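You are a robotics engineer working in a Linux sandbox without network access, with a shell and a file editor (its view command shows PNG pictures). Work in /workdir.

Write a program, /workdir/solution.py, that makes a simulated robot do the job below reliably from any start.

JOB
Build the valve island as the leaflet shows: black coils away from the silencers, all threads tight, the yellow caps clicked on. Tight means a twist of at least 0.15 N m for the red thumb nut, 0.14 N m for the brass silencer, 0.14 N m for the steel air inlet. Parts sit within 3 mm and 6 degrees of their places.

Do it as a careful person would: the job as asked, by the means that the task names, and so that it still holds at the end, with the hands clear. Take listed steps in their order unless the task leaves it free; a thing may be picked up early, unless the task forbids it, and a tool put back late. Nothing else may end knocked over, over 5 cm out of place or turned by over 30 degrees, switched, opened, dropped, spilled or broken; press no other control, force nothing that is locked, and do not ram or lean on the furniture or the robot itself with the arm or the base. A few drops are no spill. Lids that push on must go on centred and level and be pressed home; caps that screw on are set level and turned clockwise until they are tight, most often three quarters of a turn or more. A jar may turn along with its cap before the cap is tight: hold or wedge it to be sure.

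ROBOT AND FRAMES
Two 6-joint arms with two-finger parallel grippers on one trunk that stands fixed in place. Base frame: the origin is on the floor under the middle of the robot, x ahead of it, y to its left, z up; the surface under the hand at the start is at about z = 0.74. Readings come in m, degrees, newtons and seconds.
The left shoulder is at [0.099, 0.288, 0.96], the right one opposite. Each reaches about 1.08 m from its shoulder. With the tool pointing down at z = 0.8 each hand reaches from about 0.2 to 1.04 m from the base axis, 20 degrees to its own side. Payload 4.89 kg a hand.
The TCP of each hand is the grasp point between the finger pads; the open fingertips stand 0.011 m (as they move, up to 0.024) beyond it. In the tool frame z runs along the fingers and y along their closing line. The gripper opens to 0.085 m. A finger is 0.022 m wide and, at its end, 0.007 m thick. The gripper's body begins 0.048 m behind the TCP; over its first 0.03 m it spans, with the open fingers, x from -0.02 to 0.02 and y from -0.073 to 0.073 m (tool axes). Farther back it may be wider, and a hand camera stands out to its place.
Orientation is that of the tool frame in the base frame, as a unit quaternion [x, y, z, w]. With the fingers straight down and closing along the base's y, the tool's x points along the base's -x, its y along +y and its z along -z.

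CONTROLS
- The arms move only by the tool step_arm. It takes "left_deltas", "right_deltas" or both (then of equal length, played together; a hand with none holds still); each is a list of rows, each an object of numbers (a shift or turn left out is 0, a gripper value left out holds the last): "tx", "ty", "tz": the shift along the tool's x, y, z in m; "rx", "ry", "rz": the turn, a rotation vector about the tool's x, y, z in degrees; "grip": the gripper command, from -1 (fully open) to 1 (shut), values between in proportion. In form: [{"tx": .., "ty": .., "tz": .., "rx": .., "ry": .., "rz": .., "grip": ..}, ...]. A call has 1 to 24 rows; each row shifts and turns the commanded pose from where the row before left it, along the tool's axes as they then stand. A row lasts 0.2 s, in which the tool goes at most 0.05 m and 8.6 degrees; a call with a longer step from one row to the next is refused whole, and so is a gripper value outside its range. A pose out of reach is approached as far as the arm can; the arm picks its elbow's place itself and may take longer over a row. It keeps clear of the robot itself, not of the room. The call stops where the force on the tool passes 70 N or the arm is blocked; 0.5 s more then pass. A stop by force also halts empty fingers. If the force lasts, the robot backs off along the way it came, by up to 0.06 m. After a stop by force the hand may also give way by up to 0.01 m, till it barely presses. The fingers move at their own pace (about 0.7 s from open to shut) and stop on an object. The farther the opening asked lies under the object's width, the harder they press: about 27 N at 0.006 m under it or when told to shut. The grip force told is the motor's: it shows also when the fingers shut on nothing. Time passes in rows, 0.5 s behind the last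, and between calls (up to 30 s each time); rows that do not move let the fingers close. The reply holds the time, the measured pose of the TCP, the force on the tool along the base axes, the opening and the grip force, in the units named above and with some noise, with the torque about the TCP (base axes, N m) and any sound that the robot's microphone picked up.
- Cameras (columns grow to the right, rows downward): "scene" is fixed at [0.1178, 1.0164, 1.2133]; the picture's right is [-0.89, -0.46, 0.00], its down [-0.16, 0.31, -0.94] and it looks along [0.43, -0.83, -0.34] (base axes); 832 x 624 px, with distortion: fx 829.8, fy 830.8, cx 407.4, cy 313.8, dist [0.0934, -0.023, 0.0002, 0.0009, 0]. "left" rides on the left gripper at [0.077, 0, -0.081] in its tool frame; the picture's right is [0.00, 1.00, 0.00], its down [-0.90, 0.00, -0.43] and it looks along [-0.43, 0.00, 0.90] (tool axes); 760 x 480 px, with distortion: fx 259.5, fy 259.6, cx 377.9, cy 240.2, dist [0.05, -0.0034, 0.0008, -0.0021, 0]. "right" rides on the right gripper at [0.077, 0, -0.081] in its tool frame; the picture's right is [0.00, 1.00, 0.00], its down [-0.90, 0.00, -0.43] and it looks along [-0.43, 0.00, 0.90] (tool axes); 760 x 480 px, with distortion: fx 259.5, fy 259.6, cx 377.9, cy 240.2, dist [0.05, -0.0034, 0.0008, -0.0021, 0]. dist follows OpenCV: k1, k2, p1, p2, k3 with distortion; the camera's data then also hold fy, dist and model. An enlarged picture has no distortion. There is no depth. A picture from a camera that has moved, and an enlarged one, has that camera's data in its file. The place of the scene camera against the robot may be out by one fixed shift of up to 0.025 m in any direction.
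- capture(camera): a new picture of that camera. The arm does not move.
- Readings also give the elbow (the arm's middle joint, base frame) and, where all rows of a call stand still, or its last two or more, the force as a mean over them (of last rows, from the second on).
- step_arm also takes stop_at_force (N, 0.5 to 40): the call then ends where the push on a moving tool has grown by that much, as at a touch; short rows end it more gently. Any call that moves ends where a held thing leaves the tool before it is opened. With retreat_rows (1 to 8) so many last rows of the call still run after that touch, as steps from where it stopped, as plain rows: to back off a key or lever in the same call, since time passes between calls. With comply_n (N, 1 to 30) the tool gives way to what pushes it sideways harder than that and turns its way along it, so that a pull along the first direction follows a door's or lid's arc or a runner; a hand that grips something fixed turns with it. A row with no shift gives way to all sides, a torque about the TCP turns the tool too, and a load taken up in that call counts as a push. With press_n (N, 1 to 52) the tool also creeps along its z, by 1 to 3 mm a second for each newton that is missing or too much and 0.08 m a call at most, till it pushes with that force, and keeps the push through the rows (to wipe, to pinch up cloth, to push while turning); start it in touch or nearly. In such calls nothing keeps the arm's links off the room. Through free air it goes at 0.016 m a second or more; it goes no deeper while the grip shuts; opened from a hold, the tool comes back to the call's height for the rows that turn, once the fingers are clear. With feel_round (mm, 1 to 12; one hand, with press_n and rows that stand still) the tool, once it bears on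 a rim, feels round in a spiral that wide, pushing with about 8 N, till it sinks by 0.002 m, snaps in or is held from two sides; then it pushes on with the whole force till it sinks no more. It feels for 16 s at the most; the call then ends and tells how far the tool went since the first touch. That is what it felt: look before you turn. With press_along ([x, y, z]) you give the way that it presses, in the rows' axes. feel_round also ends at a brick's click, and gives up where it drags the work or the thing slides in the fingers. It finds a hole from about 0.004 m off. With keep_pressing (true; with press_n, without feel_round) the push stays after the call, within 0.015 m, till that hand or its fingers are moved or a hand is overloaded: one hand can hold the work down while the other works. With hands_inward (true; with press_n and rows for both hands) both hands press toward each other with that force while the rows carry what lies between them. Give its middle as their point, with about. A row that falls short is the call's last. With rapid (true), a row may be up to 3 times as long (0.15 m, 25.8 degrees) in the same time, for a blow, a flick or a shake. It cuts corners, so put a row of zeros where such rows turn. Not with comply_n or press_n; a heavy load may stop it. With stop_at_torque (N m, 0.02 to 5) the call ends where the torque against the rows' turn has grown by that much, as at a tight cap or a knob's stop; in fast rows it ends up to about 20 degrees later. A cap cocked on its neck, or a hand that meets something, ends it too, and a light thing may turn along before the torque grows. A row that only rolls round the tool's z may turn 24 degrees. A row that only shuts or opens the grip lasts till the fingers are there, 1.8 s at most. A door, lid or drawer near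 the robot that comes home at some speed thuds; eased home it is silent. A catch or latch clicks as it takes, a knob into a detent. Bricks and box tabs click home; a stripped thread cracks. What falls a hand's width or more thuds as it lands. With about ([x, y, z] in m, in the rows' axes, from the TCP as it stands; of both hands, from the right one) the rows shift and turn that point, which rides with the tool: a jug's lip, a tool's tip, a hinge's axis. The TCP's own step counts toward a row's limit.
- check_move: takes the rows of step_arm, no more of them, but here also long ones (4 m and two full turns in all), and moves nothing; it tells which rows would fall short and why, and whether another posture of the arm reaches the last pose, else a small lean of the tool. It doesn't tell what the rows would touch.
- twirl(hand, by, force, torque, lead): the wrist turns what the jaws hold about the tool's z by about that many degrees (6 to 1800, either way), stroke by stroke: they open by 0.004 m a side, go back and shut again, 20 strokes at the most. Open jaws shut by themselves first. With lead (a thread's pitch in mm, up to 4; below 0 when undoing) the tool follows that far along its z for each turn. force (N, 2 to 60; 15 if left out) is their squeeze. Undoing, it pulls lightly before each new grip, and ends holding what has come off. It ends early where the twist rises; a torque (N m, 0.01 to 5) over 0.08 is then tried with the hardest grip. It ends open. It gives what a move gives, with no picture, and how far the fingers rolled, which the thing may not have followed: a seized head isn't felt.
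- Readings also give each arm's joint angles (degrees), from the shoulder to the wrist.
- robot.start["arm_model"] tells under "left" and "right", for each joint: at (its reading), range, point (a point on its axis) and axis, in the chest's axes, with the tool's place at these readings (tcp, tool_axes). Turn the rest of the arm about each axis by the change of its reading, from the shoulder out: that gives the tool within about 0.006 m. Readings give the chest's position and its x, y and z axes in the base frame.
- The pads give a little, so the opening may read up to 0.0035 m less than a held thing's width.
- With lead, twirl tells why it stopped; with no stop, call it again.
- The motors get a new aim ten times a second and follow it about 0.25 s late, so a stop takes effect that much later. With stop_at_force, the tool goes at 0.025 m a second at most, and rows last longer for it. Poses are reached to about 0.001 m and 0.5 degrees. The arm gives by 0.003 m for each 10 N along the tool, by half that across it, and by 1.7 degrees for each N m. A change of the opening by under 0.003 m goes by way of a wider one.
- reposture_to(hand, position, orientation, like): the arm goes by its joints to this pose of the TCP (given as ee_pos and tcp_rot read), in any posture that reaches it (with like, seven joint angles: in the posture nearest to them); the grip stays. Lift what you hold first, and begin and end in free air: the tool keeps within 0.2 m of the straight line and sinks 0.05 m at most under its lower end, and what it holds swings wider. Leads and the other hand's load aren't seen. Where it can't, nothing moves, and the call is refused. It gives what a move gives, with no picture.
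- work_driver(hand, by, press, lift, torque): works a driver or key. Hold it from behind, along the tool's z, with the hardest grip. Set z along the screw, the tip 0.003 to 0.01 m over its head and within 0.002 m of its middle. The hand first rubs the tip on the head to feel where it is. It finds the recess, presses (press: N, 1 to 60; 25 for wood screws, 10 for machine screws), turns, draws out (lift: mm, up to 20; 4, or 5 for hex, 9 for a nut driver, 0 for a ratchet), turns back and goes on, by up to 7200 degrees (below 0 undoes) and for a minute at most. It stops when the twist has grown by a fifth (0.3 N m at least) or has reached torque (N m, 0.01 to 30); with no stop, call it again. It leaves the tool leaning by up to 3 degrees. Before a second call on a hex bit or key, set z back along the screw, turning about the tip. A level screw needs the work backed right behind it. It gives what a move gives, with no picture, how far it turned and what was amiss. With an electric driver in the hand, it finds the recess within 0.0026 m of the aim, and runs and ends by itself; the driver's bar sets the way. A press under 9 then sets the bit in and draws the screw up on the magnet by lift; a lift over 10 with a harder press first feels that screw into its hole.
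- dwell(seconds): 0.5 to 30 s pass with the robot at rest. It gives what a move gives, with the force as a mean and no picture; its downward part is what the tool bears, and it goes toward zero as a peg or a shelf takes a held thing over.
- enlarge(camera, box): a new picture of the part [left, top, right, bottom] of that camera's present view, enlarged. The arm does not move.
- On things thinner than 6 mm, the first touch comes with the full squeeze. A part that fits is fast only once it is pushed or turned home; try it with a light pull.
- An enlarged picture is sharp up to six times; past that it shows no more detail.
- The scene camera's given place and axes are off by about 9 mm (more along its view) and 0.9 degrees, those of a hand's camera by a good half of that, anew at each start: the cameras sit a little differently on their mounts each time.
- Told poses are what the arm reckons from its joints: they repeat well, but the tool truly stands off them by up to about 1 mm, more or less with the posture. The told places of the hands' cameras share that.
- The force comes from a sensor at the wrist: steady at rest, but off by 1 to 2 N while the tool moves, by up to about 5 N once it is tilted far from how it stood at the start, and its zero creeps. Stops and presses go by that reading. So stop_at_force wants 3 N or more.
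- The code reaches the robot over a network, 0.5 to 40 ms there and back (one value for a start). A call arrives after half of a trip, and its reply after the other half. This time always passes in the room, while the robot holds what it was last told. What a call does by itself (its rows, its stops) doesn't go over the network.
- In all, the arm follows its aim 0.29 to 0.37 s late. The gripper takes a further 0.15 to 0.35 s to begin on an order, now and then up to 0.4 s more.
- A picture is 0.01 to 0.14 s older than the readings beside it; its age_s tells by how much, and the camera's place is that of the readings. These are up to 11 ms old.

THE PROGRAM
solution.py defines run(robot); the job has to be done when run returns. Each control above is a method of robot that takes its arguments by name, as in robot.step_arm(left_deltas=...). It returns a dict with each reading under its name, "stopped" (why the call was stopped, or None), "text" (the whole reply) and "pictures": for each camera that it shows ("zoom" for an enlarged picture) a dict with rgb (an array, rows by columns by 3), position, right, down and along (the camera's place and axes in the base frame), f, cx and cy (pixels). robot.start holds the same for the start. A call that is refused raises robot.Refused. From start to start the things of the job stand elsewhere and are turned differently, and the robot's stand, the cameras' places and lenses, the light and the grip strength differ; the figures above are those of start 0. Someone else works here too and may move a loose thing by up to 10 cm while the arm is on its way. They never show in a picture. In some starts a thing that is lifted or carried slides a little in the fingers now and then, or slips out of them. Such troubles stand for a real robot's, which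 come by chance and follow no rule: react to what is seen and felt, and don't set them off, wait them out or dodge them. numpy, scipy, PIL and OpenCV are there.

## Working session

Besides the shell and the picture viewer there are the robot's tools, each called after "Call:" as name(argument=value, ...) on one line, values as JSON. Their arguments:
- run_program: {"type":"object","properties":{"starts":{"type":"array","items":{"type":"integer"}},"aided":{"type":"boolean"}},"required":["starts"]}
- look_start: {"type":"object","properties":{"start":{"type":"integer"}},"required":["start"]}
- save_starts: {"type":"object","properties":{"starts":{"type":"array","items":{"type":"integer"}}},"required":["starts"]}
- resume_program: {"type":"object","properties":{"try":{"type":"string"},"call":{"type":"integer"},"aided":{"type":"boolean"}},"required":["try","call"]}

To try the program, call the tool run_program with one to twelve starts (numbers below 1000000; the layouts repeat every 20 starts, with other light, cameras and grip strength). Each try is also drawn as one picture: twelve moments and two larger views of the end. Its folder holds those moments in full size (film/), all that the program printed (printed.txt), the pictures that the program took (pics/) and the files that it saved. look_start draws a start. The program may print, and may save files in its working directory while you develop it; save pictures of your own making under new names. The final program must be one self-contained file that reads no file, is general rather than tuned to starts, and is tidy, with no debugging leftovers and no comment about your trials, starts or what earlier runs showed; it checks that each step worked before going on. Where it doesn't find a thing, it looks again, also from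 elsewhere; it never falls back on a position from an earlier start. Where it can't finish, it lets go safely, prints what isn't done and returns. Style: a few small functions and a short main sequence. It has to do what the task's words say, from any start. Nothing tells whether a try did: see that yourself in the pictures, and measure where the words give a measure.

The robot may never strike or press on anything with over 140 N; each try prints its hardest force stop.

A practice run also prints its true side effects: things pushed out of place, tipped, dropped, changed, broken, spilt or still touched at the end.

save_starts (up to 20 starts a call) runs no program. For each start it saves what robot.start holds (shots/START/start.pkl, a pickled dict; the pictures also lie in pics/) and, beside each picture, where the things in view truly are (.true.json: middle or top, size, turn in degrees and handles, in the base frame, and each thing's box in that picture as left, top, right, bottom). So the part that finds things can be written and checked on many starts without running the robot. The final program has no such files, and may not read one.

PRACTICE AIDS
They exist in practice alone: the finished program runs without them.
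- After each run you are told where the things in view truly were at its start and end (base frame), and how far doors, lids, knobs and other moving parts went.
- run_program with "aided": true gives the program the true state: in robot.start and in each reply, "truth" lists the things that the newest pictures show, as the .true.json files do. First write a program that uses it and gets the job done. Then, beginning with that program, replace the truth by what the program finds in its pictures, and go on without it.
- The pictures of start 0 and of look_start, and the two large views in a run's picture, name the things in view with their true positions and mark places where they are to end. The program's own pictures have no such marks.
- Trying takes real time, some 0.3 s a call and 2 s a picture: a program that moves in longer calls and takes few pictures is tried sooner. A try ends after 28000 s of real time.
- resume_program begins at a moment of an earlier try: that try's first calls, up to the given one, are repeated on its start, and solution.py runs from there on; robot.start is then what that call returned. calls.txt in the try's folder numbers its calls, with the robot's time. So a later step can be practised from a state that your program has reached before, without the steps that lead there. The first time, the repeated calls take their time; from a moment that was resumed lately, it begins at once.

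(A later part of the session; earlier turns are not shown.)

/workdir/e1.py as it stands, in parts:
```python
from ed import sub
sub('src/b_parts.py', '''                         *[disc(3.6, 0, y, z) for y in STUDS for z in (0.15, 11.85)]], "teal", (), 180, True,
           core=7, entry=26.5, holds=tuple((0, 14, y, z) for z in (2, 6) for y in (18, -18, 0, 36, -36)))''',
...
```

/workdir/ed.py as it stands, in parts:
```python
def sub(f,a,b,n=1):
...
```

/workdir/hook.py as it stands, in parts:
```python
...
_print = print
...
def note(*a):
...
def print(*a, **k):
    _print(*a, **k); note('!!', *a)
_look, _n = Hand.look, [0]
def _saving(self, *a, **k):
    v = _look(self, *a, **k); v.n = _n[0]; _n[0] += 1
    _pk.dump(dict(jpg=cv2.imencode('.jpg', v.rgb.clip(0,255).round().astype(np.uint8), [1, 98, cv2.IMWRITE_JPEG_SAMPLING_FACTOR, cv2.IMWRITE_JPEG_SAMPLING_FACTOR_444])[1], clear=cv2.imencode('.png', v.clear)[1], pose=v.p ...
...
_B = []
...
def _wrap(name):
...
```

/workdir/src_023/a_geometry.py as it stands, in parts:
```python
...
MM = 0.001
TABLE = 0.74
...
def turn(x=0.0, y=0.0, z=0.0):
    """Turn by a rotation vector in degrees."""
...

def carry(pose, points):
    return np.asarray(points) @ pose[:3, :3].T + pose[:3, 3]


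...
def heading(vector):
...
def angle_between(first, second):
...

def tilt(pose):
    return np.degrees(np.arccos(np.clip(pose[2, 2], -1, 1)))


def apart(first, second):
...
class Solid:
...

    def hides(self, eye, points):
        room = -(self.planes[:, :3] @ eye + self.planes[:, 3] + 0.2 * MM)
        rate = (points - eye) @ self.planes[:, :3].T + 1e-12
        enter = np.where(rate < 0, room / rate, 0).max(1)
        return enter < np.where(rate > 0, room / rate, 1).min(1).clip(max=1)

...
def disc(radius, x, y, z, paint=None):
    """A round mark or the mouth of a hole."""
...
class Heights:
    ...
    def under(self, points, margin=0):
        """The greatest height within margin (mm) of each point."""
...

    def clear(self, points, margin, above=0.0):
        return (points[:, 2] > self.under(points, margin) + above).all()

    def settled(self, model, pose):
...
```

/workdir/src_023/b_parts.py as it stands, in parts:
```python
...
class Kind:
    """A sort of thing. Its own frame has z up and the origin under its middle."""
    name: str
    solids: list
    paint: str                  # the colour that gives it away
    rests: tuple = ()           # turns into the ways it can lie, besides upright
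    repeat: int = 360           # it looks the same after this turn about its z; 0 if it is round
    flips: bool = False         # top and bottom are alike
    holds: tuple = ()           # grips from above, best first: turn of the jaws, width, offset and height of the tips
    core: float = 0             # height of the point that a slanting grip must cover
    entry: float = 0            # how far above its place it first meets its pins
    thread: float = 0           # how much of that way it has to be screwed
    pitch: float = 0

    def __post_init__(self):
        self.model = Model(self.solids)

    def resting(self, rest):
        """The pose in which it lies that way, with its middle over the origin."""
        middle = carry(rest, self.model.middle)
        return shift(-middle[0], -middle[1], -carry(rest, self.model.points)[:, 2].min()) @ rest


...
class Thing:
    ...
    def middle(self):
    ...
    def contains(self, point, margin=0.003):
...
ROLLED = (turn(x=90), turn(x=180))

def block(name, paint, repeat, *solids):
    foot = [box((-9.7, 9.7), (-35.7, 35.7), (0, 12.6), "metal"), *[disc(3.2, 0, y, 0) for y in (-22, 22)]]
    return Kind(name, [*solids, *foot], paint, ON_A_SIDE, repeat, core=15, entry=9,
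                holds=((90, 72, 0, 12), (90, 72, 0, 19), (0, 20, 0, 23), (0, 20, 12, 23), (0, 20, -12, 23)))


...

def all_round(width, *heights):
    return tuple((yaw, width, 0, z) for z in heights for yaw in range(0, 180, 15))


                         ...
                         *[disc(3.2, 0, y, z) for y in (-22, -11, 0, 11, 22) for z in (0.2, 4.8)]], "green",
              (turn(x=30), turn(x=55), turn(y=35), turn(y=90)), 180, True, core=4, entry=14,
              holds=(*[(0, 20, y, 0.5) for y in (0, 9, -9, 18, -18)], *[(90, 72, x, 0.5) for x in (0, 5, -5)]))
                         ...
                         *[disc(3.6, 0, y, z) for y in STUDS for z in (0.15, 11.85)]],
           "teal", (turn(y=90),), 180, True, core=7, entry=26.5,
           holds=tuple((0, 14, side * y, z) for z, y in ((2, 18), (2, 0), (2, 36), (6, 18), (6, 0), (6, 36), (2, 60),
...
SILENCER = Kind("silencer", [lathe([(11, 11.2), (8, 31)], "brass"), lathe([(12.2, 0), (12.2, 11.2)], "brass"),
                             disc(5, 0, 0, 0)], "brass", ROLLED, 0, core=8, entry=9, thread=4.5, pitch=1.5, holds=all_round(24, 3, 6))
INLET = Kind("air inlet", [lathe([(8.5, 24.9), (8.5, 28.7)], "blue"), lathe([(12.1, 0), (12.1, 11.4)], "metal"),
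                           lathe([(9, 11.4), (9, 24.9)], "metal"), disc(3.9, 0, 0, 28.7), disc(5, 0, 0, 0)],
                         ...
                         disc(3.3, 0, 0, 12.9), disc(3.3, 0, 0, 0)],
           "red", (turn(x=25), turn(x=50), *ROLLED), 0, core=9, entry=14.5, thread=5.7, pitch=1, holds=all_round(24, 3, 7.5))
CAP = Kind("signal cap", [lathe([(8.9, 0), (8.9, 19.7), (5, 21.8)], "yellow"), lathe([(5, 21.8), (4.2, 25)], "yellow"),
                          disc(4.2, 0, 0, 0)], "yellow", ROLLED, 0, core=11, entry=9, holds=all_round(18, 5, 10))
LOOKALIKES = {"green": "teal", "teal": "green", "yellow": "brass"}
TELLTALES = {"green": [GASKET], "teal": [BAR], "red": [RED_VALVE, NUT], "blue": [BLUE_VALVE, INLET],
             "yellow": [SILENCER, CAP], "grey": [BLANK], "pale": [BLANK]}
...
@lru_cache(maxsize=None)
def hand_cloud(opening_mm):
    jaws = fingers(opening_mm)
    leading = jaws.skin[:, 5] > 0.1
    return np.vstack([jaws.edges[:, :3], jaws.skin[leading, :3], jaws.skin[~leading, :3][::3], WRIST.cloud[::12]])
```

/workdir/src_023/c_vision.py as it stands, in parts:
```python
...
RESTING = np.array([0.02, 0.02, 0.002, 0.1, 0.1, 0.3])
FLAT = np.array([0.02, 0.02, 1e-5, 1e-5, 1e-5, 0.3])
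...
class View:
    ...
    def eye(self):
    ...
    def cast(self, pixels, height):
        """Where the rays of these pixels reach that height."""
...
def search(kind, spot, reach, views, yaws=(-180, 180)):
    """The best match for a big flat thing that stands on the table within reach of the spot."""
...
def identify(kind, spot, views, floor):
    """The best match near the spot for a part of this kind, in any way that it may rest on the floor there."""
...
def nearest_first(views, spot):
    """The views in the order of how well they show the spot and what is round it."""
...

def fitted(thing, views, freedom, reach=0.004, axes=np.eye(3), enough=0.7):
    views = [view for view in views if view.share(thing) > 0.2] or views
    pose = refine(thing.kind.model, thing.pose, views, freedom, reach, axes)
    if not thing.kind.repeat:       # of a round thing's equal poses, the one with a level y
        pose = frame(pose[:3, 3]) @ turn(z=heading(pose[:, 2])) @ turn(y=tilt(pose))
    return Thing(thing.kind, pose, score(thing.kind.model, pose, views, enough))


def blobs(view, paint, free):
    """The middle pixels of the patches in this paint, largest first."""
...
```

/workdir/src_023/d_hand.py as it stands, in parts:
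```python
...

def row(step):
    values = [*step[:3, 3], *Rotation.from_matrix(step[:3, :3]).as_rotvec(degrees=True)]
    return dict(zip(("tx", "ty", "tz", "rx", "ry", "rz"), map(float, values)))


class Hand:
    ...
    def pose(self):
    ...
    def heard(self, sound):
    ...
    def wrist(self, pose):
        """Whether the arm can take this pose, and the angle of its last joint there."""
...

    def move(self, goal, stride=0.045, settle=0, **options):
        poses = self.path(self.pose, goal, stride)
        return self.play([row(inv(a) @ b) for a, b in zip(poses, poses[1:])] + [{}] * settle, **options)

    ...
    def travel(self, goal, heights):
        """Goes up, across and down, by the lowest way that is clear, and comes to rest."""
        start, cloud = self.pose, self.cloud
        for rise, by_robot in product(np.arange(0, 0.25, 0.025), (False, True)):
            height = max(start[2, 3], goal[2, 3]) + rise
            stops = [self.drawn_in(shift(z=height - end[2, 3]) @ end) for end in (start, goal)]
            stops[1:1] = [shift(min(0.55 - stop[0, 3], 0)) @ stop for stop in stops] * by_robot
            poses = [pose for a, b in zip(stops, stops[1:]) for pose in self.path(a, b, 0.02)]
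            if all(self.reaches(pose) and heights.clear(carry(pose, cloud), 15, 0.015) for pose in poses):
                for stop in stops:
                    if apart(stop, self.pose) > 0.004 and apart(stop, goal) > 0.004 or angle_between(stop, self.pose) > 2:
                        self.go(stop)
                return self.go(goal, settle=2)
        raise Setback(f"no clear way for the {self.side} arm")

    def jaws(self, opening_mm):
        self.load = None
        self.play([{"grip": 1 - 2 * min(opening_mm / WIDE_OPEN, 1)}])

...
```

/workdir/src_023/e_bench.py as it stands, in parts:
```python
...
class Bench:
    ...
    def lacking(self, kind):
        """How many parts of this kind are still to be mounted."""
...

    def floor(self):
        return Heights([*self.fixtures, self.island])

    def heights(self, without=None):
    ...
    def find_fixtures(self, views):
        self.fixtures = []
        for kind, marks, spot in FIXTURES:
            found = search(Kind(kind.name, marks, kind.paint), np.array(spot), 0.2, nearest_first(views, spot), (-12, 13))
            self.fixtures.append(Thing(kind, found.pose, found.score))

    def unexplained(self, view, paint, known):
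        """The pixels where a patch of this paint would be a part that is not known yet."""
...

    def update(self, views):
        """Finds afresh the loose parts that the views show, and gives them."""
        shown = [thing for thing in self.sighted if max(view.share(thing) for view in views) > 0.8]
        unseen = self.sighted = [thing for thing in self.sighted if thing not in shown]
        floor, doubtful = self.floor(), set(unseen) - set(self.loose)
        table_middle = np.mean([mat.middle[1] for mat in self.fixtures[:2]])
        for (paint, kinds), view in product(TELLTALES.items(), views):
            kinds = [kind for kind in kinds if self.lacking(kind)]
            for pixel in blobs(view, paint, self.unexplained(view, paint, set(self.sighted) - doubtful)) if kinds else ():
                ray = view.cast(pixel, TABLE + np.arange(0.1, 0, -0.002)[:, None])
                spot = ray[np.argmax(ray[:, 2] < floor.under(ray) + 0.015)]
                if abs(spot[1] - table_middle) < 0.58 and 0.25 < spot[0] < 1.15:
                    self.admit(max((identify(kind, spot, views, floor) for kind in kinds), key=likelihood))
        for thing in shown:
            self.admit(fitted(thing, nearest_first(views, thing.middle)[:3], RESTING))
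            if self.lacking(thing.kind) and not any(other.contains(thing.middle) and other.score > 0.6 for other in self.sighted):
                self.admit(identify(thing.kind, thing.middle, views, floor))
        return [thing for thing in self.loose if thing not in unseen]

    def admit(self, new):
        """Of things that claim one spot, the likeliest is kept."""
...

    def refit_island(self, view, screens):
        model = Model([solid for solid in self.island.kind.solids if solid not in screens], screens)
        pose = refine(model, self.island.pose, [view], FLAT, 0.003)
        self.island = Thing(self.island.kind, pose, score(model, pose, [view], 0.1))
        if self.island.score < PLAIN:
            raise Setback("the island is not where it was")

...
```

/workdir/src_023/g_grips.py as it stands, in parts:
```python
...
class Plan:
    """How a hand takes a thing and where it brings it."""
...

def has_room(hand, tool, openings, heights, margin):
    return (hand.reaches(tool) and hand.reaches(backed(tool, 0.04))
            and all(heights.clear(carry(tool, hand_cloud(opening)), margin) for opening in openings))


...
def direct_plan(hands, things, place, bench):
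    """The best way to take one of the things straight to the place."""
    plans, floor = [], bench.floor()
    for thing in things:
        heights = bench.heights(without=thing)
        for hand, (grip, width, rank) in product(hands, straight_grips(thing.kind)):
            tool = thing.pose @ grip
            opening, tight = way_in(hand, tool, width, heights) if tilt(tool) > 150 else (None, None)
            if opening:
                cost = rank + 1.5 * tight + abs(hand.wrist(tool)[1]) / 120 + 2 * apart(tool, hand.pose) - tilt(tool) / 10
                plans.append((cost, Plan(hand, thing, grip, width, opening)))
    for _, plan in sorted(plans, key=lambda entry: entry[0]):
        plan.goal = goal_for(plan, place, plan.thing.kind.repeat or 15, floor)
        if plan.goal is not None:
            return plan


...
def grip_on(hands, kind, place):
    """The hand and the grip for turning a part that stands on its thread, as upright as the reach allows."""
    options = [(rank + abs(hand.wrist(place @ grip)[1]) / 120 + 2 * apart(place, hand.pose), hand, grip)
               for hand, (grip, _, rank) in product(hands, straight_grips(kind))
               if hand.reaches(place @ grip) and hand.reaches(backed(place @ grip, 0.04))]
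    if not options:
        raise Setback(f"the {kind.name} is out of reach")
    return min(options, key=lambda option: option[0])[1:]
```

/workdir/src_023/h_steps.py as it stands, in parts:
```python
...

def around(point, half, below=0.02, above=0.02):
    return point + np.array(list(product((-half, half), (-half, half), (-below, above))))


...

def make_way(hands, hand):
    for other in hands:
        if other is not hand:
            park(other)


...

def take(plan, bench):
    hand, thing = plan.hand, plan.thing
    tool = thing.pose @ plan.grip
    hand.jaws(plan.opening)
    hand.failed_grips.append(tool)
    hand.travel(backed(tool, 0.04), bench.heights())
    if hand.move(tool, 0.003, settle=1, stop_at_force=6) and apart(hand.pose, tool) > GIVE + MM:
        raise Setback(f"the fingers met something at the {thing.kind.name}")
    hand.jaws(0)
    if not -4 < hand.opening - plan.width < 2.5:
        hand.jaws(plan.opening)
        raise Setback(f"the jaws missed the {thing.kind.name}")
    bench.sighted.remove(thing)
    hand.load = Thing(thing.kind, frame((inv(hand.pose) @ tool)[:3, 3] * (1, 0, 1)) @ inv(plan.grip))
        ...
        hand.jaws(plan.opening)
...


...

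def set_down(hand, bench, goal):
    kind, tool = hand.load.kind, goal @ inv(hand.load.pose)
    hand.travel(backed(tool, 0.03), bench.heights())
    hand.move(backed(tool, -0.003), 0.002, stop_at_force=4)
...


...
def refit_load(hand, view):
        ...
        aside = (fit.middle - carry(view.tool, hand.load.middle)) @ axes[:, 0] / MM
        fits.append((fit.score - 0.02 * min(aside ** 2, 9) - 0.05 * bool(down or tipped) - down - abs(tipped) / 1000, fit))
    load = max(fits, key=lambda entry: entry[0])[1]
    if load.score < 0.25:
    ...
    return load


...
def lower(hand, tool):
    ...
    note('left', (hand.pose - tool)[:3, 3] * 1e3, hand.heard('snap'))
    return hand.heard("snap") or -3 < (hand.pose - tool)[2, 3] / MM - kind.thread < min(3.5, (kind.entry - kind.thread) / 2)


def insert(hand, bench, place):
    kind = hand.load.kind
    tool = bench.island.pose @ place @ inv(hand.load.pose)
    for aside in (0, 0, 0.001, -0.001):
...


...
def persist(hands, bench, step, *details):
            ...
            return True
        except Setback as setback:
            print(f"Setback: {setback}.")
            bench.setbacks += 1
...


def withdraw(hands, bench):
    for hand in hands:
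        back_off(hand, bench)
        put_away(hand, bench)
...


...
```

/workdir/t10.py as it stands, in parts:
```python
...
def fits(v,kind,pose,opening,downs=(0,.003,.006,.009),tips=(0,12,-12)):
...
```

```bash
cd /workdir && python - <<'E'
from ed import sub
import re
# notes move to the development hook
p='src/h_steps.py'; s=open(p).read()
s=''.join(l for l in s.splitlines(True) if not l.strip().startswith('note(')); open(p,'w').write(s)

b='src/b_parts.py'
sub(b,'''    flips: bool = False         # top and bottom are alike
''','')
sub(b,'''(turn(x=30), turn(x=55), turn(y=35), turn(y=90)), 180, True, core=4''','''(turn(x=30), turn(x=55), turn(y=35), turn(y=90)), 180, core=4''')
sub(b,'''"teal", (turn(y=90),), 180, True, core=7''','''"teal", (turn(y=90),), 180, core=7''')
sub(b,'''disc(5, 0, 0, 0)], "brass", ROLLED, 0, core=8, entry=9, thread=4.5, pitch=1.5, holds=all_round(24, 3, 6))''','''disc(5, 0, 0, 0)],
                "brass", ROLLED, 0, core=8, entry=9, thread=4.5, pitch=1.5, holds=all_round(24, 3, 6))''')
sub(b,'''0, core=9, entry=14.5, thread=5.7, pitch=1, holds=all_round(24, 3, 7.5))''','''0, core=9, entry=14.5, thread=5.7, pitch=1,
           holds=all_round(24, 3, 7.5))''')
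sub(b,'''def block(name, paint, repeat, *solids):
''','''def block(name, paint, repeat, *solids):
    """A valve or the blanking block: these solids on a metal foot."""
''')
sub(b,'''def all_round(width, *heights):
''','''def all_round(width, *heights):
    """The holds on a round thing."""
''')
sub(b,'''def hand_cloud(opening_mm):
''','''def hand_cloud(opening_mm):
    """Points on the gripper in the tool frame, densest on the faces that lead the way."""
''')
sub(b,'''LOOKALIKES = {''','''# Paints that can be taken for one another, and the parts that a patch in each paint may be.
LOOKALIKES = {''')

a='src/a_geometry.py'
sub(a,'''def carry(pose, points):
''','''def carry(pose, points):
    """Points given in the pose's frame, in the frame that the pose is given in."""
''')
sub(a,'''def tilt(pose):
''','''def tilt(pose):
    """The angle between the pose's z and the vertical."""
''')
sub(a,'''    def hides(self, eye, points):
''','''    def hides(self, eye, points):
        """For each point, whether the ray from the eye passes through the solid on its way there."""
''')
sub(a,'''    def clear(self, points, margin, above=0.0):
''','''    def clear(self, points, margin, above=0.0):
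        """Whether all points are that far above everything within the margin (mm)."""
''')

c='src/c_vision.py'
sub(c,'''def fitted(thing, views, freedom, reach=0.004, axes=np.eye(3), enough=0.7):
''','''def fitted(thing, views, freedom, reach=0.004, axes=np.eye(3), enough=0.7):
    """The thing with its pose refined and scored in those views that show it."""
''')

d='src/d_hand.py'
sub(d,'''def row(step):
''','''def row(step):
    """A step in the tool's own frame as a row for step_arm."""
''')
sub(d,'''                    if apart(stop, self.pose) > 0.004 and apart(stop, goal) > 0.004 or angle_between(stop, self.pose) > 2:
''','''                    if min(apart(stop, self.pose), apart(stop, goal)) > 0.004 or angle_between(stop, self.pose) > 2:
''')
sub(d,'''    def move(self, goal, stride=0.045, settle=0, **options):
''','''    def move(self, goal, stride=0.045, settle=0, **options):
        """Heads straight for the goal, then waits for settle rows; tells why it was stopped, if it was."""
''')
sub(d,'''    def jaws(self, opening_mm):
''','''    def jaws(self, opening_mm):
        """Opens or shuts the jaws, which ends any hold."""
''')

e='src/e_bench.py'
sub(e,'''            found = search(Kind(kind.name, marks, kind.paint), np.array(spot), 0.2, nearest_first(views, spot), (-12, 13))
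''','''            marked = Kind(kind.name, marks, kind.paint)
            found = search(marked, np.array(spot), 0.2, nearest_first(views, spot), (-12, 13))
''')
sub(e,'''        floor, doubtful = self.floor(), set(unseen) - set(self.loose)
        table_middle = np.mean([mat.middle[1] for mat in self.fixtures[:2]])
        for (paint, kinds), view in product(TELLTALES.items(), views):
            kinds = [kind for kind in kinds if self.lacking(kind)]
            for pixel in blobs(view, paint, self.unexplained(view, paint, set(self.sighted) - doubtful)) if kinds else ():
                ray = view.cast(pixel, TABLE + np.arange(0.1, 0, -0.002)[:, None])
                spot = ray[np.argmax(ray[:, 2] < floor.under(ray) + 0.015)]
                if abs(spot[1] - table_middle) < 0.58 and 0.25 < spot[0] < 1.15:
                    self.admit(max((identify(kind, spot, views, floor) for kind in kinds), key=likelihood))
        for thing in shown:
            self.admit(fitted(thing, nearest_first(views, thing.middle)[:3], RESTING))
            if self.lacking(thing.kind) and not any(other.contains(thing.middle) and other.score > 0.6 for other in self.sighted):
                self.admit(identify(thing.kind, thing.middle, views, floor))
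''','''        floor, doubtful = self.floor(), set(unseen) - set(self.loose)
        for (paint, kinds), view in product(TELLTALES.items(), views):
            kinds = [kind for kind in kinds if self.lacking(kind)]
            for spot in self.new_spots(view, paint, set(self.sighted) - doubtful, floor) if kinds else ():
                self.admit(max((identify(kind, spot, views, floor) for kind in kinds), key=likelihood))
        for thing in shown:
            self.admit(fitted(thing, nearest_first(views, thing.middle)[:3], RESTING))
            settled = any(other.contains(thing.middle) and other.score > 0.6 for other in self.sighted)
            if self.lacking(thing.kind) and not settled:
                self.admit(identify(thing.kind, thing.middle, views, floor))
''')
sub(e,'''    def update(self, views):
''','''    def new_spots(self, view, paint, known, floor):
        """The places on the table where the view shows this paint, though no known thing has it there."""
        table_middle = np.mean([mat.middle[1] for mat in self.fixtures[:2]])
        for pixel in blobs(view, paint, self.unexplained(view, paint, known)):
            ray = view.cast(pixel, TABLE + np.arange(0.1, 0, -0.002)[:, None])
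            spot = ray[np.argmax(ray[:, 2] < floor.under(ray) + 0.015)]
            if abs(spot[1] - table_middle) < 0.58 and 0.25 < spot[0] < 1.15:
                yield spot

    def update(self, views):
''')
sub(e,'''    def floor(self):
''','''    def floor(self):
        """The heights of what loose parts can lie on."""
''')
sub(e,'''    def refit_island(self, view, screens):
''','''    def refit_island(self, view, screens):
        """Follows the island, which creeps over the table as it is worked on; the screens hide some of it."""
''')

g='src/g_grips.py'
sub(g,'''                cost = rank + 1.5 * tight + abs(hand.wrist(tool)[1]) / 120 + 2 * apart(tool, hand.pose) - tilt(tool) / 10
                plans.append((cost, Plan(hand, thing, grip, width, opening)))
''','''                cost = rank + 1.5 * tight + effort(hand, tool) - tilt(tool) / 10
                plans.append((cost, Plan(hand, thing, grip, width, opening)))
''')
sub(g,'''def has_room(hand, tool, openings, heights, margin):
''','''def effort(hand, tool):
    """Less for a tool pose that is near and leaves the last joint room to turn either way."""
    return abs(hand.wrist(tool)[1]) / 120 + 2 * apart(tool, hand.pose)


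def has_room(hand, tool, openings, heights, margin):
    """Whether the hand can get to the tool pose and open so wide there."""
''')
sub(g,'''    options = [(rank + abs(hand.wrist(place @ grip)[1]) / 120 + 2 * apart(place, hand.pose), hand, grip)
''','''    options = [(rank + effort(hand, place @ grip), hand, grip)
''')

h='src/h_steps.py'
sub(h,'''        fits.append((fit.score - 0.02 * min(aside ** 2, 9) - 0.05 * bool(down or tipped) - down - abs(tipped) / 1000, fit))
''','''        doubt = 0.02 * min(aside ** 2, 9) + 0.05 * bool(down or tipped) + down + abs(tipped) / 1000
        fits.append((fit.score - doubt, fit))
''')
sub(h,'''    return hand.heard("snap") or -3 < (hand.pose - tool)[2, 3] / MM - kind.thread < min(3.5, (kind.entry - kind.thread) / 2)
''','''    short = (hand.pose - tool)[2, 3] / MM - kind.thread
    return hand.heard("snap") or -3 < short < min(3.5, (kind.entry - kind.thread) / 2)
''')
sub(h,'''def around(point, half, below=0.02, above=0.02):
''','''def around(point, half, below=0.02, above=0.02):
    """The corners of a box round the point."""
''')
sub(h,'''def make_way(hands, hand):
''','''def make_way(hands, hand):
    """Parks all hands but this one."""
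''')
sub(h,'''def take(plan, bench):
''','''def take(plan, bench):
    """Grips the thing, checks its width between the jaws, and lifts it."""
''')
sub(h,'''def set_down(hand, bench, goal):
''','''def set_down(hand, bench, goal):
    """Feels the load down onto the table and leaves it there."""
''')
sub(h,'''def insert(hand, bench, place):
''','''def insert(hand, bench, place):
    """Brings the load over its place on the island and sets it on; where it catches, aims anew."""
''')
sub(h,'''def withdraw(hands, bench):
''','''def withdraw(hands, bench):
    """Leaves the hands empty and clear of the work."""
''')
sub(h,'''        except Setback as setback:
''','''        except (Setback, ValueError, cv2.error) as setback:         # a fit can fail on a picture that shows too little
''')
open('hook.py','a').write('''@_wrap('lower')
def _(f, hand, tool):
    r = f(hand, tool); note('left', (hand.pose - tool)[:3, 3] * 1e3, hand.heard('snap'), '' if r else 'CAUGHT'); return r
@_wrap('examine')
def _(f, hand, bench, part, freedom, lifts):
    seen = f(hand, bench, part, freedom, lifts)
    note('confirm' if freedom is FLAT else 'height', round(bench.island.score, 2), round(seen.score, 2), (seen.middle - part.middle) * 1e3); return seen
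@_wrap('find_island')
def _(f, hand, island):
    found = f(hand, island)
    note('refind' if _B[0].fixtures else 'find', round(found.score, 2), (found.middle - island.middle) * 1e3, round(heading(found.pose[:, 0]) - heading(island.pose[:, 0]), 2)); return found
''')
sub('hook.py',"""    _print(*a, **k); note('!!', *a)
""","""    _print(*a, **k); note('!!', *a)
    import sys, traceback
    if sys.exc_info()[0] not in (None, Setback): _print(traceback.format_exc())
""")
E
./build.sh hook.py; awk 'length>120{print FILENAME": "FNR}' core.py; python -c "import solution"; grep -n "flips" *.py src/*.py | head
```

```text
(no output)
```

Call:
run_program(starts=[19,20,21,22,23,24,25,40,44,45])

```text
start 19: the program ran to its end; ended at 1674 s after 641 calls; force stops 0; side effects: none; picture: runs/024_start19/film.png
truly, at the start (base frame, m): valve manifold middle [0.52, 0.082, 0.785], turned -59.0 degrees; green gasket middle [0.615, 0.47, 0.759], turned -90.0 degrees; blue vacuum valve middle [0.792, 0.129, 0.759], turned -67.0 degrees; green gasket middle [0.615, 0.42, 0.759], turned -90.0 degrees; red blow-off valve middle [0.719, 0.432, 0.767], turned 127.0 degrees; green gasket middle [0.615, 0.37, 0.759], turned -90.0 degrees; grey blanking block middle [0.758, 0.522, 0.755], turned -66.0 degrees; green gasket middle [0.615, 0.32, 0.759], turned -90.0 degrees; blue vacuum valve middle [0.757, 0.306, 0.767], turned 114.0 degrees; green gasket middle [0.615, 0.27, 0.759], turned -90.0 degrees; red blow-off valve middle [0.542, 0.389, 0.759], turned 0.0 degrees; teal clamp bar middle [0.633, -0.301, 0.754], turned 17.0 degrees; yellow signal cap middle [0.573, -0.21, 0.76], turned 13.0 degrees; yellow signal cap middle [0.772, 0.074,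 0.752], turned -116.0 degrees; yellow signal cap middle [0.84, -0.237, 0.752], turned 12.0 degrees; yellow signal cap middle [0.768, 0.209, 0.752], turned -59.0 degrees
truly, at the end (base frame, m): valve manifold middle [0.519, 0.081, 0.785], turned -59.0 degrees; green gasket middle [0.579, 0.033, 0.77], turned -59.0 degrees; blue vacuum valve middle [0.505, 0.156, 0.792], turned -59.0 degrees; green gasket middle [0.56, 0.064, 0.77], turned -59.0 degrees; red blow-off valve middle [0.579, 0.033, 0.792], turned -59.0 degrees; green gasket middle [0.504, 0.156, 0.77], turned -59.0 degrees; grey blanking block middle [0.542, 0.095, 0.788], turned -58.0 degrees; green gasket middle [0.541, 0.095, 0.77], turned -58.0 degrees; blue vacuum valve middle [0.561, 0.065, 0.792], turned -59.0 degrees; green gasket middle [0.523, 0.125, 0.77], turned -59.0 degrees; red blow-off valve middle [0.523, 0.125, 0.792], turned -59.0 degrees; teal clamp bar middle [0.531, 0.089, 0.809], turned 121.0 degrees; yellow signal cap middle [0.543, 0.138, 0.816], turned 86.0 degrees; yellow signal cap middle [0.525, 0.168, 0.816], turned -97.0 degrees; yellow signal cap middle [0.581, 0.077, 0.815], turned 36.0 degrees; yellow signal cap middle [0.6, 0.046, 0.815], turned -87.0 degrees

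start 20: the program ran to its end; ended at 1677 s after 646 calls; force stops 0; side effects: none; picture: runs/024_start20/film.png
truly, at the start (base frame, m): valve manifold middle [0.517, 0.133, 0.785], turned 9.0 degrees; green gasket middle [0.565, 0.47, 0.759], turned -90.0 degrees; blue vacuum valve middle [0.779, 0.35, 0.759], turned -93.0 degrees; green gasket middle [0.565, 0.42, 0.759], turned -90.0 degrees; red blow-off valve middle [0.38, 0.314, 0.759], turned -37.0 degrees; green gasket middle [0.565, 0.37, 0.759], turned -90.0 degrees; grey blanking block middle [0.705, 0.532, 0.759], turned -15.0 degrees; green gasket middle [0.565, 0.32, 0.759], turned -90.0 degrees; blue vacuum valve middle [0.707, 0.329, 0.767], turned 178.0 degrees; green gasket middle [0.565, 0.27, 0.759], turned -90.0 degrees; red blow-off valve middle [0.432, -0.03, 0.759], turned -138.0 degrees; teal clamp bar middle [0.733, -0.318, 0.752], turned -13.0 degrees; yellow signal cap middle [0.713, 0.16, 0.752], turned -55.0 degrees; yellow signal cap middle [0.802, -0.19, 0.752], turned 2.0 degrees; yellow signal cap middle [0.655, -0.139, 0.76], turned -145.0 degrees; yellow signal cap middle [0.693, -0.019, 0.752], turned -152.0 degrees
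truly, at the end (base frame, m): valve manifold middle [0.517, 0.133, 0.785], turned 9.0 degrees; green gasket middle [0.583, 0.169, 0.77], turned 8.0 degrees; blue vacuum valve middle [0.548, 0.164, 0.792], turned 9.0 degrees; green gasket middle [0.548, 0.164, 0.77], turned -171.0 degrees; red blow-off valve middle [0.583, 0.17, 0.792], turned 9.0 degrees; green gasket middle [0.512, 0.158, 0.77], turned -171.0 degrees; grey blanking block middle [0.513, 0.159, 0.788], turned 8.0 degrees; green gasket middle [0.442, 0.147, 0.77], turned 9.0 degrees; blue vacuum valve middle [0.442, 0.147, 0.792], turned 9.0 degrees; green gasket middle [0.477, 0.153, 0.77], turned -171.0 degrees; red blow-off valve middle [0.477, 0.153, 0.792], turned 9.0 degrees; teal clamp bar middle [0.515, 0.147, 0.809], turned 9.0 degrees; yellow signal cap middle [0.474, 0.176, 0.816], turned -44.0 degrees; yellow signal cap middle [0.544, 0.187, 0.816], turned 39.0 degrees; yellow signal cap middle [0.58, 0.194, 0.816], turned -165.0 degrees; yellow signal cap middle [0.438, 0.171, 0.816], turned -142.0 degrees

start 21: the program ran to its end; ended at 1651 s after 660 calls; force stops 0; side effects: none; picture: runs/024_start21/film.png
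truly, at the start (base frame, m): valve manifold middle [0.599, 0.14, 0.785], turned -90.0 degrees; green gasket middle [0.615, 0.52, 0.759], turned -90.0 degrees; blue vacuum valve middle [0.847, 0.531, 0.759], turned 3.0 degrees; green gasket middle [0.615, 0.47, 0.759], turned -90.0 degrees; red blow-off valve middle [0.762, 0.233, 0.759], turned -164.0 degrees; green gasket middle [0.615, 0.42, 0.759], turned -90.0 degrees; grey blanking block middle [0.671, 0.622, 0.755], turned 111.0 degrees; green gasket middle [0.615, 0.37, 0.759], turned -90.0 degrees; blue vacuum valve middle [0.577, 0.622, 0.759], turned -20.0 degrees; green gasket middle [0.615, 0.32, 0.759], turned -90.0 degrees; red blow-off valve middle [0.769, 0.438, 0.767], turned -144.0 degrees; teal clamp bar middle [0.848, -0.245, 0.746], turned 90.0 degrees; yellow signal cap middle [0.656, -0.363, 0.752], turned -25.0 degrees; yellow signal cap middle [0.562, -0.093, 0.76], turned -120.0 degrees; yellow signal cap middle [0.702, 0.067, 0.752], turned -149.0 degrees; yellow signal cap middle [0.672, -0.154, 0.76], turned -115.0 degrees
truly, at the end (base frame, m): valve manifold middle [0.598, 0.141, 0.785], turned -91.0 degrees; green gasket middle [0.623, 0.104, 0.77], turned -91.0 degrees; blue vacuum valve middle [0.624, 0.212, 0.792], turned -91.0 degrees; green gasket middle [0.624, 0.141, 0.77], turned -91.0 degrees; red blow-off valve middle [0.624, 0.176, 0.792], turned -91.0 degrees; green gasket middle [0.624, 0.176, 0.77], turned -90.0 degrees; grey blanking block middle [0.624, 0.14, 0.788], turned -90.0 degrees; green gasket middle [0.625, 0.212, 0.77], turned -91.0 degrees; blue vacuum valve middle [0.623, 0.104, 0.792], turned -91.0 degrees; green gasket middle [0.622, 0.068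, 0.77], turned -91.0 degrees; red blow-off valve middle [0.623, 0.069, 0.792], turned -91.0 degrees; teal clamp bar middle [0.612, 0.14, 0.809], turned 89.0 degrees; yellow signal cap middle [0.647, 0.068, 0.816], turned 30.0 degrees; yellow signal cap middle [0.648, 0.176, 0.816], turned -125.0 degrees; yellow signal cap middle [0.648, 0.212, 0.816], turned -124.0 degrees; yellow signal cap middle [0.647, 0.104, 0.816], turned -92.0 degrees

start 22: the program ran to its end; ended at 1616 s after 663 calls; force stops 0; side effects: none; picture: runs/024_start22/film.png
truly, at the start (base frame, m): valve manifold middle [0.602, 0.09, 0.785], turned 152.0 degrees; green gasket middle [0.665, 0.47, 0.759], turned -90.0 degrees; blue vacuum valve middle [0.529, 0.302, 0.759], turned 148.0 degrees; green gasket middle [0.665, 0.42, 0.759], turned -90.0 degrees; red blow-off valve middle [0.807, 0.557, 0.759], turned -157.0 degrees; green gasket middle [0.665, 0.37, 0.759], turned -90.0 degrees; grey blanking block middle [0.889, 0.423, 0.755], turned -70.0 degrees; green gasket middle [0.665, 0.32, 0.759], turned -90.0 degrees; blue vacuum valve middle [0.85, 0.49, 0.765], turned -85.0 degrees; green gasket middle [0.665, 0.27, 0.759], turned -90.0 degrees; red blow-off valve middle [0.808, 0.212, 0.764], turned -8.0 degrees; teal clamp bar middle [0.628, -0.293, 0.754], turned -139.0 degrees; yellow signal cap middle [0.725, -0.058, 0.752], turned -148.0 degrees; yellow signal cap middle [0.869, -0.117, 0.76], turned -129.0 degrees; yellow signal cap middle [0.563, -0.144, 0.752], turned -126.0 degrees; yellow signal cap middle [0.778, 0.118, 0.752], turned -49.0 degrees
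truly, at the end (base frame, m): valve manifold middle [0.601, 0.09, 0.785], turned 152.0 degrees; green gasket middle [0.525, 0.1, 0.77], turned 153.0 degrees; blue vacuum valve middle [0.653, 0.034, 0.792], turned 153.0 degrees; green gasket middle [0.558, 0.083, 0.77], turned -28.0 degrees; red blow-off valve middle [0.622, 0.05, 0.792], turned 152.0 degrees; green gasket middle [0.589, 0.067, 0.77], turned -28.0 degrees; grey blanking block middle [0.589, 0.067, 0.788], turned -28.0 degrees; green gasket middle [0.621, 0.05, 0.77], turned -28.0 degrees; blue vacuum valve middle [0.557, 0.083, 0.792], turned 153.0 degrees; green gasket middle [0.653, 0.034, 0.77], turned 153.0 degrees; red blow-off valve middle [0.525, 0.1, 0.792], turned 153.0 degrees; teal clamp bar middle [0.595, 0.077, 0.809], turned 153.0 degrees; yellow signal cap middle [0.514, 0.079, 0.816], turned -151.0 degrees; yellow signal cap middle [0.546, 0.062, 0.816], turned -103.0 degrees; yellow signal cap middle [0.61, 0.029, 0.816], turned -124.0 degrees; yellow signal cap middle [0.642, 0.013, 0.816], turned -52.0 degrees
Setback: the blue valve slipped out of the left hand.

start 23: the program ran to its end; ended at 1641 s after 638 calls; force stops 0; side effects: none; picture: runs/024_start23/film.png
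truly, at the start (base frame, m): valve manifold middle [0.786, 0.072, 0.785], turned 170.0 degrees; green gasket middle [0.715, 0.42, 0.759], turned -90.0 degrees; blue vacuum valve middle [0.526, 0.233, 0.759], turned 5.0 degrees; green gasket middle [0.715, 0.37, 0.759], turned -90.0 degrees; red blow-off valve middle [0.897, 0.277, 0.759], turned 1.0 degrees; green gasket middle [0.715, 0.32, 0.759], turned -90.0 degrees; grey blanking block middle [0.8, 0.491, 0.755], turned 79.0 degrees; green gasket middle [0.715, 0.27, 0.759], turned -90.0 degrees; blue vacuum valve middle [0.71, 0.482, 0.759], turned 98.0 degrees; green gasket middle [0.715, 0.22, 0.759], turned -90.0 degrees; red blow-off valve middle [0.829, 0.379, 0.767], turned -137.0 degrees; teal clamp bar middle [0.798, -0.429, 0.751], turned -56.0 degrees; yellow signal cap middle [0.915, -0.178, 0.76], turned 7.0 degrees; yellow signal cap middle [0.573, 0.059, 0.752], turned -173.0 degrees; yellow signal cap middle [0.644, -0.259, 0.752], turned 6.0 degrees; yellow signal cap middle [0.863, -0.21, 0.76], turned -8.0 degrees
truly, at the end (base frame, m): valve manifold middle [0.785, 0.073, 0.785], turned 171.0 degrees; green gasket middle [0.709, 0.059, 0.77], turned 171.0 degrees; blue vacuum valve middle [0.852, 0.035, 0.792], turned 171.0 degrees; green gasket middle [0.745, 0.053, 0.77], turned 171.0 degrees; red blow-off valve middle [0.71, 0.058, 0.792], turned 171.0 degrees; green gasket middle [0.852, 0.035, 0.77], turned 171.0 degrees; grey blanking block middle [0.78, 0.047, 0.788], turned -10.0 degrees; green gasket middle [0.781, 0.047, 0.77], turned 170.0 degrees; blue vacuum valve middle [0.745, 0.053, 0.792], turned 171.0 degrees; green gasket middle [0.816, 0.042, 0.77], turned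 171.0 degrees; red blow-off valve middle [0.816, 0.042, 0.792], turned 170.0 degrees; teal clamp bar middle [0.782, 0.059, 0.809], turned -9.0 degrees; yellow signal cap middle [0.741, 0.029, 0.816], turned 15.0 degrees; yellow signal cap middle [0.848, 0.011, 0.816], turned 180.0 degrees; yellow signal cap middle [0.812, 0.018, 0.816], turned 23.0 degrees; yellow signal cap middle [0.706, 0.035, 0.816], turned 2.0 degrees

start 24: the program ran to its end; ended at 1663 s after 691 calls; force stops 0; side effects: none; picture: runs/024_start24/film.png
truly, at the start (base frame, m): valve manifold middle [0.613, -0.015, 0.785], turned -61.0 degrees; green gasket middle [0.665, 0.37, 0.759], turned -90.0 degrees; blue vacuum valve middle [0.59, 0.467, 0.759], turned 17.0 degrees; green gasket middle [0.665, 0.32, 0.759], turned -90.0 degrees; red blow-off valve middle [0.575, 0.268, 0.75], turned 10.0 degrees; green gasket middle [0.665, 0.27, 0.759], turned -90.0 degrees; grey blanking block middle [0.897, 0.394, 0.755], turned 45.0 degrees; green gasket middle [0.665, 0.22, 0.759], turned -90.0 degrees; blue vacuum valve middle [0.9, 0.26, 0.759], turned -10.0 degrees; green gasket middle [0.665, 0.17, 0.759], turned -90.0 degrees; red blow-off valve middle [0.843, 0.019, 0.759], turned 69.0 degrees; teal clamp bar middle [0.819, -0.364, 0.754], turned -18.0 degrees; yellow signal cap middle [0.874, -0.067, 0.752], turned 101.0 degrees; yellow signal cap middle [0.59, -0.349, 0.749], turned -89.0 degrees; yellow signal cap middle [0.806, -0.438, 0.752], turned 128.0 degrees; yellow signal cap middle [0.81, -0.05, 0.752], turned -110.0 degrees
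truly, at the end (base frame, m): valve manifold middle [0.612, -0.015, 0.785], turned -61.0 degrees; green gasket middle [0.6, 0.06, 0.77], turned -61.0 degrees; blue vacuum valve middle [0.653, -0.034, 0.792], turned -61.0 degrees; green gasket middle [0.653, -0.034, 0.77], turned -61.0 degrees; red blow-off valve middle [0.67, -0.066, 0.792], turned -61.0 degrees; green gasket middle [0.669, -0.066, 0.77], turned -61.0 degrees; grey blanking block middle [0.635, -0.002, 0.788], turned -61.0 degrees; green gasket middle [0.617, 0.029, 0.77], turned -62.0 degrees; blue vacuum valve middle [0.6, 0.06, 0.792], turned -61.0 degrees; green gasket middle [0.635, -0.003, 0.77], turned -61.0 degrees; red blow-off valve middle [0.618, 0.028, 0.792], turned -61.0 degrees; teal clamp bar middle [0.624, -0.008, 0.809], turned -61.0 degrees; yellow signal cap middle [0.639, 0.04, 0.816], turned 70.0 degrees; yellow signal cap middle [0.691, -0.054, 0.816], turned 85.0 degrees; yellow signal cap middle [0.674, -0.023, 0.816], turned 155.0 degrees; yellow signal cap middle [0.621, 0.071, 0.816], turned -104.0 degrees

start 25: the program ran to its end; ended at 1636 s after 666 calls; force stops 0; side effects: none; picture: runs/024_start25/film.png
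truly, at the start (base frame, m): valve manifold middle [0.62, 0.04, 0.785], turned 81.0 degrees; green gasket middle [0.665, 0.42, 0.759], turned -90.0 degrees; blue vacuum valve middle [0.506, 0.382, 0.759], turned -4.0 degrees; green gasket middle [0.665, 0.37, 0.759], turned -90.0 degrees; red blow-off valve middle [0.845, 0.316, 0.765], turned 77.0 degrees; green gasket middle [0.665, 0.32, 0.759], turned -90.0 degrees; grey blanking block middle [0.56, 0.401, 0.755], turned -179.0 degrees; green gasket middle [0.665, 0.27, 0.759], turned -90.0 degrees; blue vacuum valve middle [0.811, 0.161, 0.75], turned -60.0 degrees; green gasket middle [0.665, 0.22, 0.759], turned -90.0 degrees; red blow-off valve middle [0.848, 0.478, 0.759], turned -144.0 degrees; teal clamp bar middle [0.595, -0.245, 0.753], turned 3.0 degrees; yellow signal cap middle [0.632, -0.298, 0.76], turned -74.0 degrees; yellow signal cap middle [0.808, 0.106, 0.752], turned 99.0 degrees; yellow signal cap middle [0.613, -0.132, 0.76], turned -61.0 degrees; yellow signal cap middle [0.87, -0.037, 0.752], turned 74.0 degrees
truly, at the end (base frame, m): valve manifold middle [0.619, 0.039, 0.785], turned 81.0 degrees; green gasket middle [0.588, 0.008, 0.77], turned -99.0 degrees; blue vacuum valve middle [0.583, -0.029, 0.792], turned 81.0 degrees; green gasket middle [0.604, 0.114, 0.77], turned -99.0 degrees; red blow-off valve middle [0.605, 0.114, 0.792], turned 81.0 degrees; green gasket middle [0.594, 0.043, 0.77], turned -99.0 degrees; grey blanking block middle [0.594, 0.043, 0.788], turned 81.0 degrees; green gasket middle [0.599, 0.078, 0.77], turned -99.0 degrees; blue vacuum valve middle [0.599, 0.078, 0.792], turned 81.0 degrees; green gasket middle [0.582, -0.028, 0.77], turned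 81.0 degrees; red blow-off valve middle [0.588, 0.007, 0.792], turned 81.0 degrees; teal clamp bar middle [0.606, 0.041, 0.809], turned 81.0 degrees; yellow signal cap middle [0.559, -0.025, 0.816], turned -59.0 degrees; yellow signal cap middle [0.565, 0.011, 0.816], turned 107.0 degrees; yellow signal cap middle [0.582, 0.118, 0.816], turned -11.0 degrees; yellow signal cap middle [0.576, 0.082, 0.816], turned 96.0 degrees

start 40: the program ran to its end; ended at 1968 s after 808 calls; force stops 0; side effects: none; picture: runs/024_start40/film.png
truly, at the start (base frame, m): valve manifold middle [0.517, 0.133, 0.785], turned 9.0 degrees; green gasket middle [0.565, 0.47, 0.759], turned -90.0 degrees; blue vacuum valve middle [0.779, 0.35, 0.759], turned -93.0 degrees; green gasket middle [0.565, 0.42, 0.759], turned -90.0 degrees; red blow-off valve middle [0.38, 0.314, 0.759], turned -37.0 degrees; green gasket middle [0.565, 0.37, 0.759], turned -90.0 degrees; grey blanking block middle [0.705, 0.532, 0.759], turned -15.0 degrees; green gasket middle [0.565, 0.32, 0.759], turned -90.0 degrees; blue vacuum valve middle [0.707, 0.329, 0.767], turned 178.0 degrees; green gasket middle [0.565, 0.27, 0.759], turned -90.0 degrees; red blow-off valve middle [0.432, -0.03, 0.759], turned -138.0 degrees; teal clamp bar middle [0.733, -0.318, 0.752], turned -13.0 degrees; yellow signal cap middle [0.713, 0.16, 0.752], turned -55.0 degrees; yellow signal cap middle [0.802, -0.19, 0.752], turned 2.0 degrees; yellow signal cap middle [0.655, -0.139, 0.76], turned -145.0 degrees; yellow signal cap middle [0.693, -0.019, 0.752], turned -152.0 degrees
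truly, at the end (base frame, m): valve manifold middle [0.516, 0.132, 0.785], turned 9.0 degrees; green gasket middle [0.477, 0.152, 0.77], turned -171.0 degrees; blue vacuum valve middle [0.548, 0.163, 0.792], turned 9.0 degrees; green gasket middle [0.583, 0.169, 0.77], turned -171.0 degrees; red blow-off valve middle [0.583, 0.169, 0.792], turned 8.0 degrees; green gasket middle [0.548, 0.164, 0.77], turned -171.0 degrees; grey blanking block middle [0.512, 0.158, 0.788], turned 9.0 degrees; green gasket middle [0.512, 0.158, 0.77], turned -171.0 degrees; blue vacuum valve middle [0.441, 0.147, 0.792], turned 9.0 degrees; green gasket middle [0.441, 0.146, 0.77], turned 9.0 degrees; red blow-off valve middle [0.476, 0.152, 0.792], turned 9.0 degrees; teal clamp bar middle [0.514, 0.146, 0.809], turned -171.0 degrees; yellow signal cap middle [0.472, 0.176, 0.816], turned -44.0 degrees; yellow signal cap middle [0.544, 0.187, 0.816], turned 34.0 degrees; yellow signal cap middle [0.58, 0.193, 0.816], turned -65.0 degrees; yellow signal cap middle [0.437, 0.17, 0.816], turned -131.0 degrees
Setback: the gasket slipped out of the left hand.
Setback: the clamp bar slipped out of the right hand.
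Setback: the jaws missed the signal cap.
Setback: the signal cap slipped out of the right hand.
Setback: the signal cap has slid too far in the jaws.

start 44: the program ran to its end; ended at 1735 s after 684 calls; force stops 0; side effects: none; picture: runs/024_start44/film.png
truly, at the start (base frame, m): valve manifold middle [0.613, -0.015, 0.785], turned -61.0 degrees; green gasket middle [0.665, 0.37, 0.759], turned -90.0 degrees; blue vacuum valve middle [0.59, 0.467, 0.759], turned 17.0 degrees; green gasket middle [0.665, 0.32, 0.759], turned -90.0 degrees; red blow-off valve middle [0.575, 0.268, 0.75], turned 10.0 degrees; green gasket middle [0.665, 0.27, 0.759], turned -90.0 degrees; grey blanking block middle [0.897, 0.394, 0.755], turned 45.0 degrees; green gasket middle [0.665, 0.22, 0.759], turned -90.0 degrees; blue vacuum valve middle [0.9, 0.26, 0.759], turned -10.0 degrees; green gasket middle [0.665, 0.17, 0.759], turned -90.0 degrees; red blow-off valve middle [0.843, 0.019, 0.759], turned 69.0 degrees; teal clamp bar middle [0.819, -0.364, 0.754], turned -18.0 degrees; yellow signal cap middle [0.874, -0.067, 0.752], turned 101.0 degrees; yellow signal cap middle [0.59, -0.349, 0.749], turned -89.0 degrees; yellow signal cap middle [0.806, -0.438, 0.752], turned 128.0 degrees; yellow signal cap middle [0.81, -0.05, 0.752], turned -110.0 degrees
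truly, at the end (base frame, m): valve manifold middle [0.611, -0.016, 0.785], turned -61.0 degrees; green gasket middle [0.599, 0.059, 0.77], turned -61.0 degrees; blue vacuum valve middle [0.652, -0.035, 0.792], turned -61.0 degrees; green gasket middle [0.668, -0.066, 0.77], turned -61.0 degrees; red blow-off valve middle [0.669, -0.067, 0.792], turned -61.0 degrees; green gasket middle [0.651, -0.035, 0.77], turned -61.0 degrees; grey blanking block middle [0.634, -0.004, 0.788], turned -61.0 degrees; green gasket middle [0.616, 0.027, 0.77], turned -61.0 degrees; blue vacuum valve middle [0.599, 0.059, 0.792], turned -61.0 degrees; green gasket middle [0.633, -0.004, 0.77], turned -61.0 degrees; red blow-off valve middle [0.616, 0.027, 0.792], turned -61.0 degrees; teal clamp bar middle [0.623, -0.01, 0.809], turned -61.0 degrees; yellow signal cap middle [0.637, 0.039, 0.816], turned 67.0 degrees; yellow signal cap middle [0.69, -0.055, 0.816], turned 95.0 degrees; yellow signal cap middle [0.673, -0.024, 0.816], turned -144.0 degrees; yellow signal cap middle [0.62, 0.07, 0.816], turned -93.0 degrees

start 45: the program ran to its end; ended at 1675 s after 692 calls; force stops 0; side effects: none; picture: runs/024_start45/film.png
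truly, at the start (base frame, m): valve manifold middle [0.62, 0.04, 0.785], turned 81.0 degrees; green gasket middle [0.665, 0.42, 0.759], turned -90.0 degrees; blue vacuum valve middle [0.506, 0.382, 0.759], turned -4.0 degrees; green gasket middle [0.665, 0.37, 0.759], turned -90.0 degrees; red blow-off valve middle [0.845, 0.317, 0.765], turned 77.0 degrees; green gasket middle [0.665, 0.32, 0.759], turned -90.0 degrees; grey blanking block middle [0.56, 0.401, 0.755], turned -179.0 degrees; green gasket middle [0.665, 0.27, 0.759], turned -90.0 degrees; blue vacuum valve middle [0.811, 0.162, 0.75], turned -60.0 degrees; green gasket middle [0.665, 0.22, 0.759], turned -90.0 degrees; red blow-off valve middle [0.848, 0.478, 0.759], turned -144.0 degrees; teal clamp bar middle [0.595, -0.245, 0.753], turned 3.0 degrees; yellow signal cap middle [0.632, -0.298, 0.76], turned -74.0 degrees; yellow signal cap middle [0.808, 0.107, 0.752], turned 99.0 degrees; yellow signal cap middle [0.613, -0.132, 0.76], turned -61.0 degrees; yellow signal cap middle [0.87, -0.036, 0.752], turned 74.0 degrees
truly, at the end (base frame, m): valve manifold middle [0.618, 0.04, 0.785], turned 81.0 degrees; green gasket middle [0.603, 0.116, 0.77], turned -99.0 degrees; blue vacuum valve middle [0.581, -0.027, 0.792], turned 81.0 degrees; green gasket middle [0.587, 0.008, 0.77], turned -99.0 degrees; red blow-off valve middle [0.603, 0.116, 0.792], turned 81.0 degrees; green gasket middle [0.581, -0.027, 0.77], turned 81.0 degrees; grey blanking block middle [0.592, 0.044, 0.788], turned 81.0 degrees; green gasket middle [0.598, 0.079, 0.77], turned -99.0 degrees; blue vacuum valve middle [0.597, 0.08, 0.792], turned 81.0 degrees; green gasket middle [0.592, 0.044, 0.77], turned -99.0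 degrees; red blow-off valve middle [0.587, 0.008, 0.792], turned 81.0 degrees; teal clamp bar middle [0.604, 0.043, 0.809], turned 81.0 degrees; yellow signal cap middle [0.557, -0.023, 0.816], turned -58.0 degrees; yellow signal cap middle [0.564, 0.012, 0.816], turned 108.0 degrees; yellow signal cap middle [0.574, 0.083, 0.816], turned 1.0 degrees; yellow signal cap middle [0.58, 0.119, 0.816], turned 100.0 degrees
Setback: the silencer has slid too far in the jaws.
```

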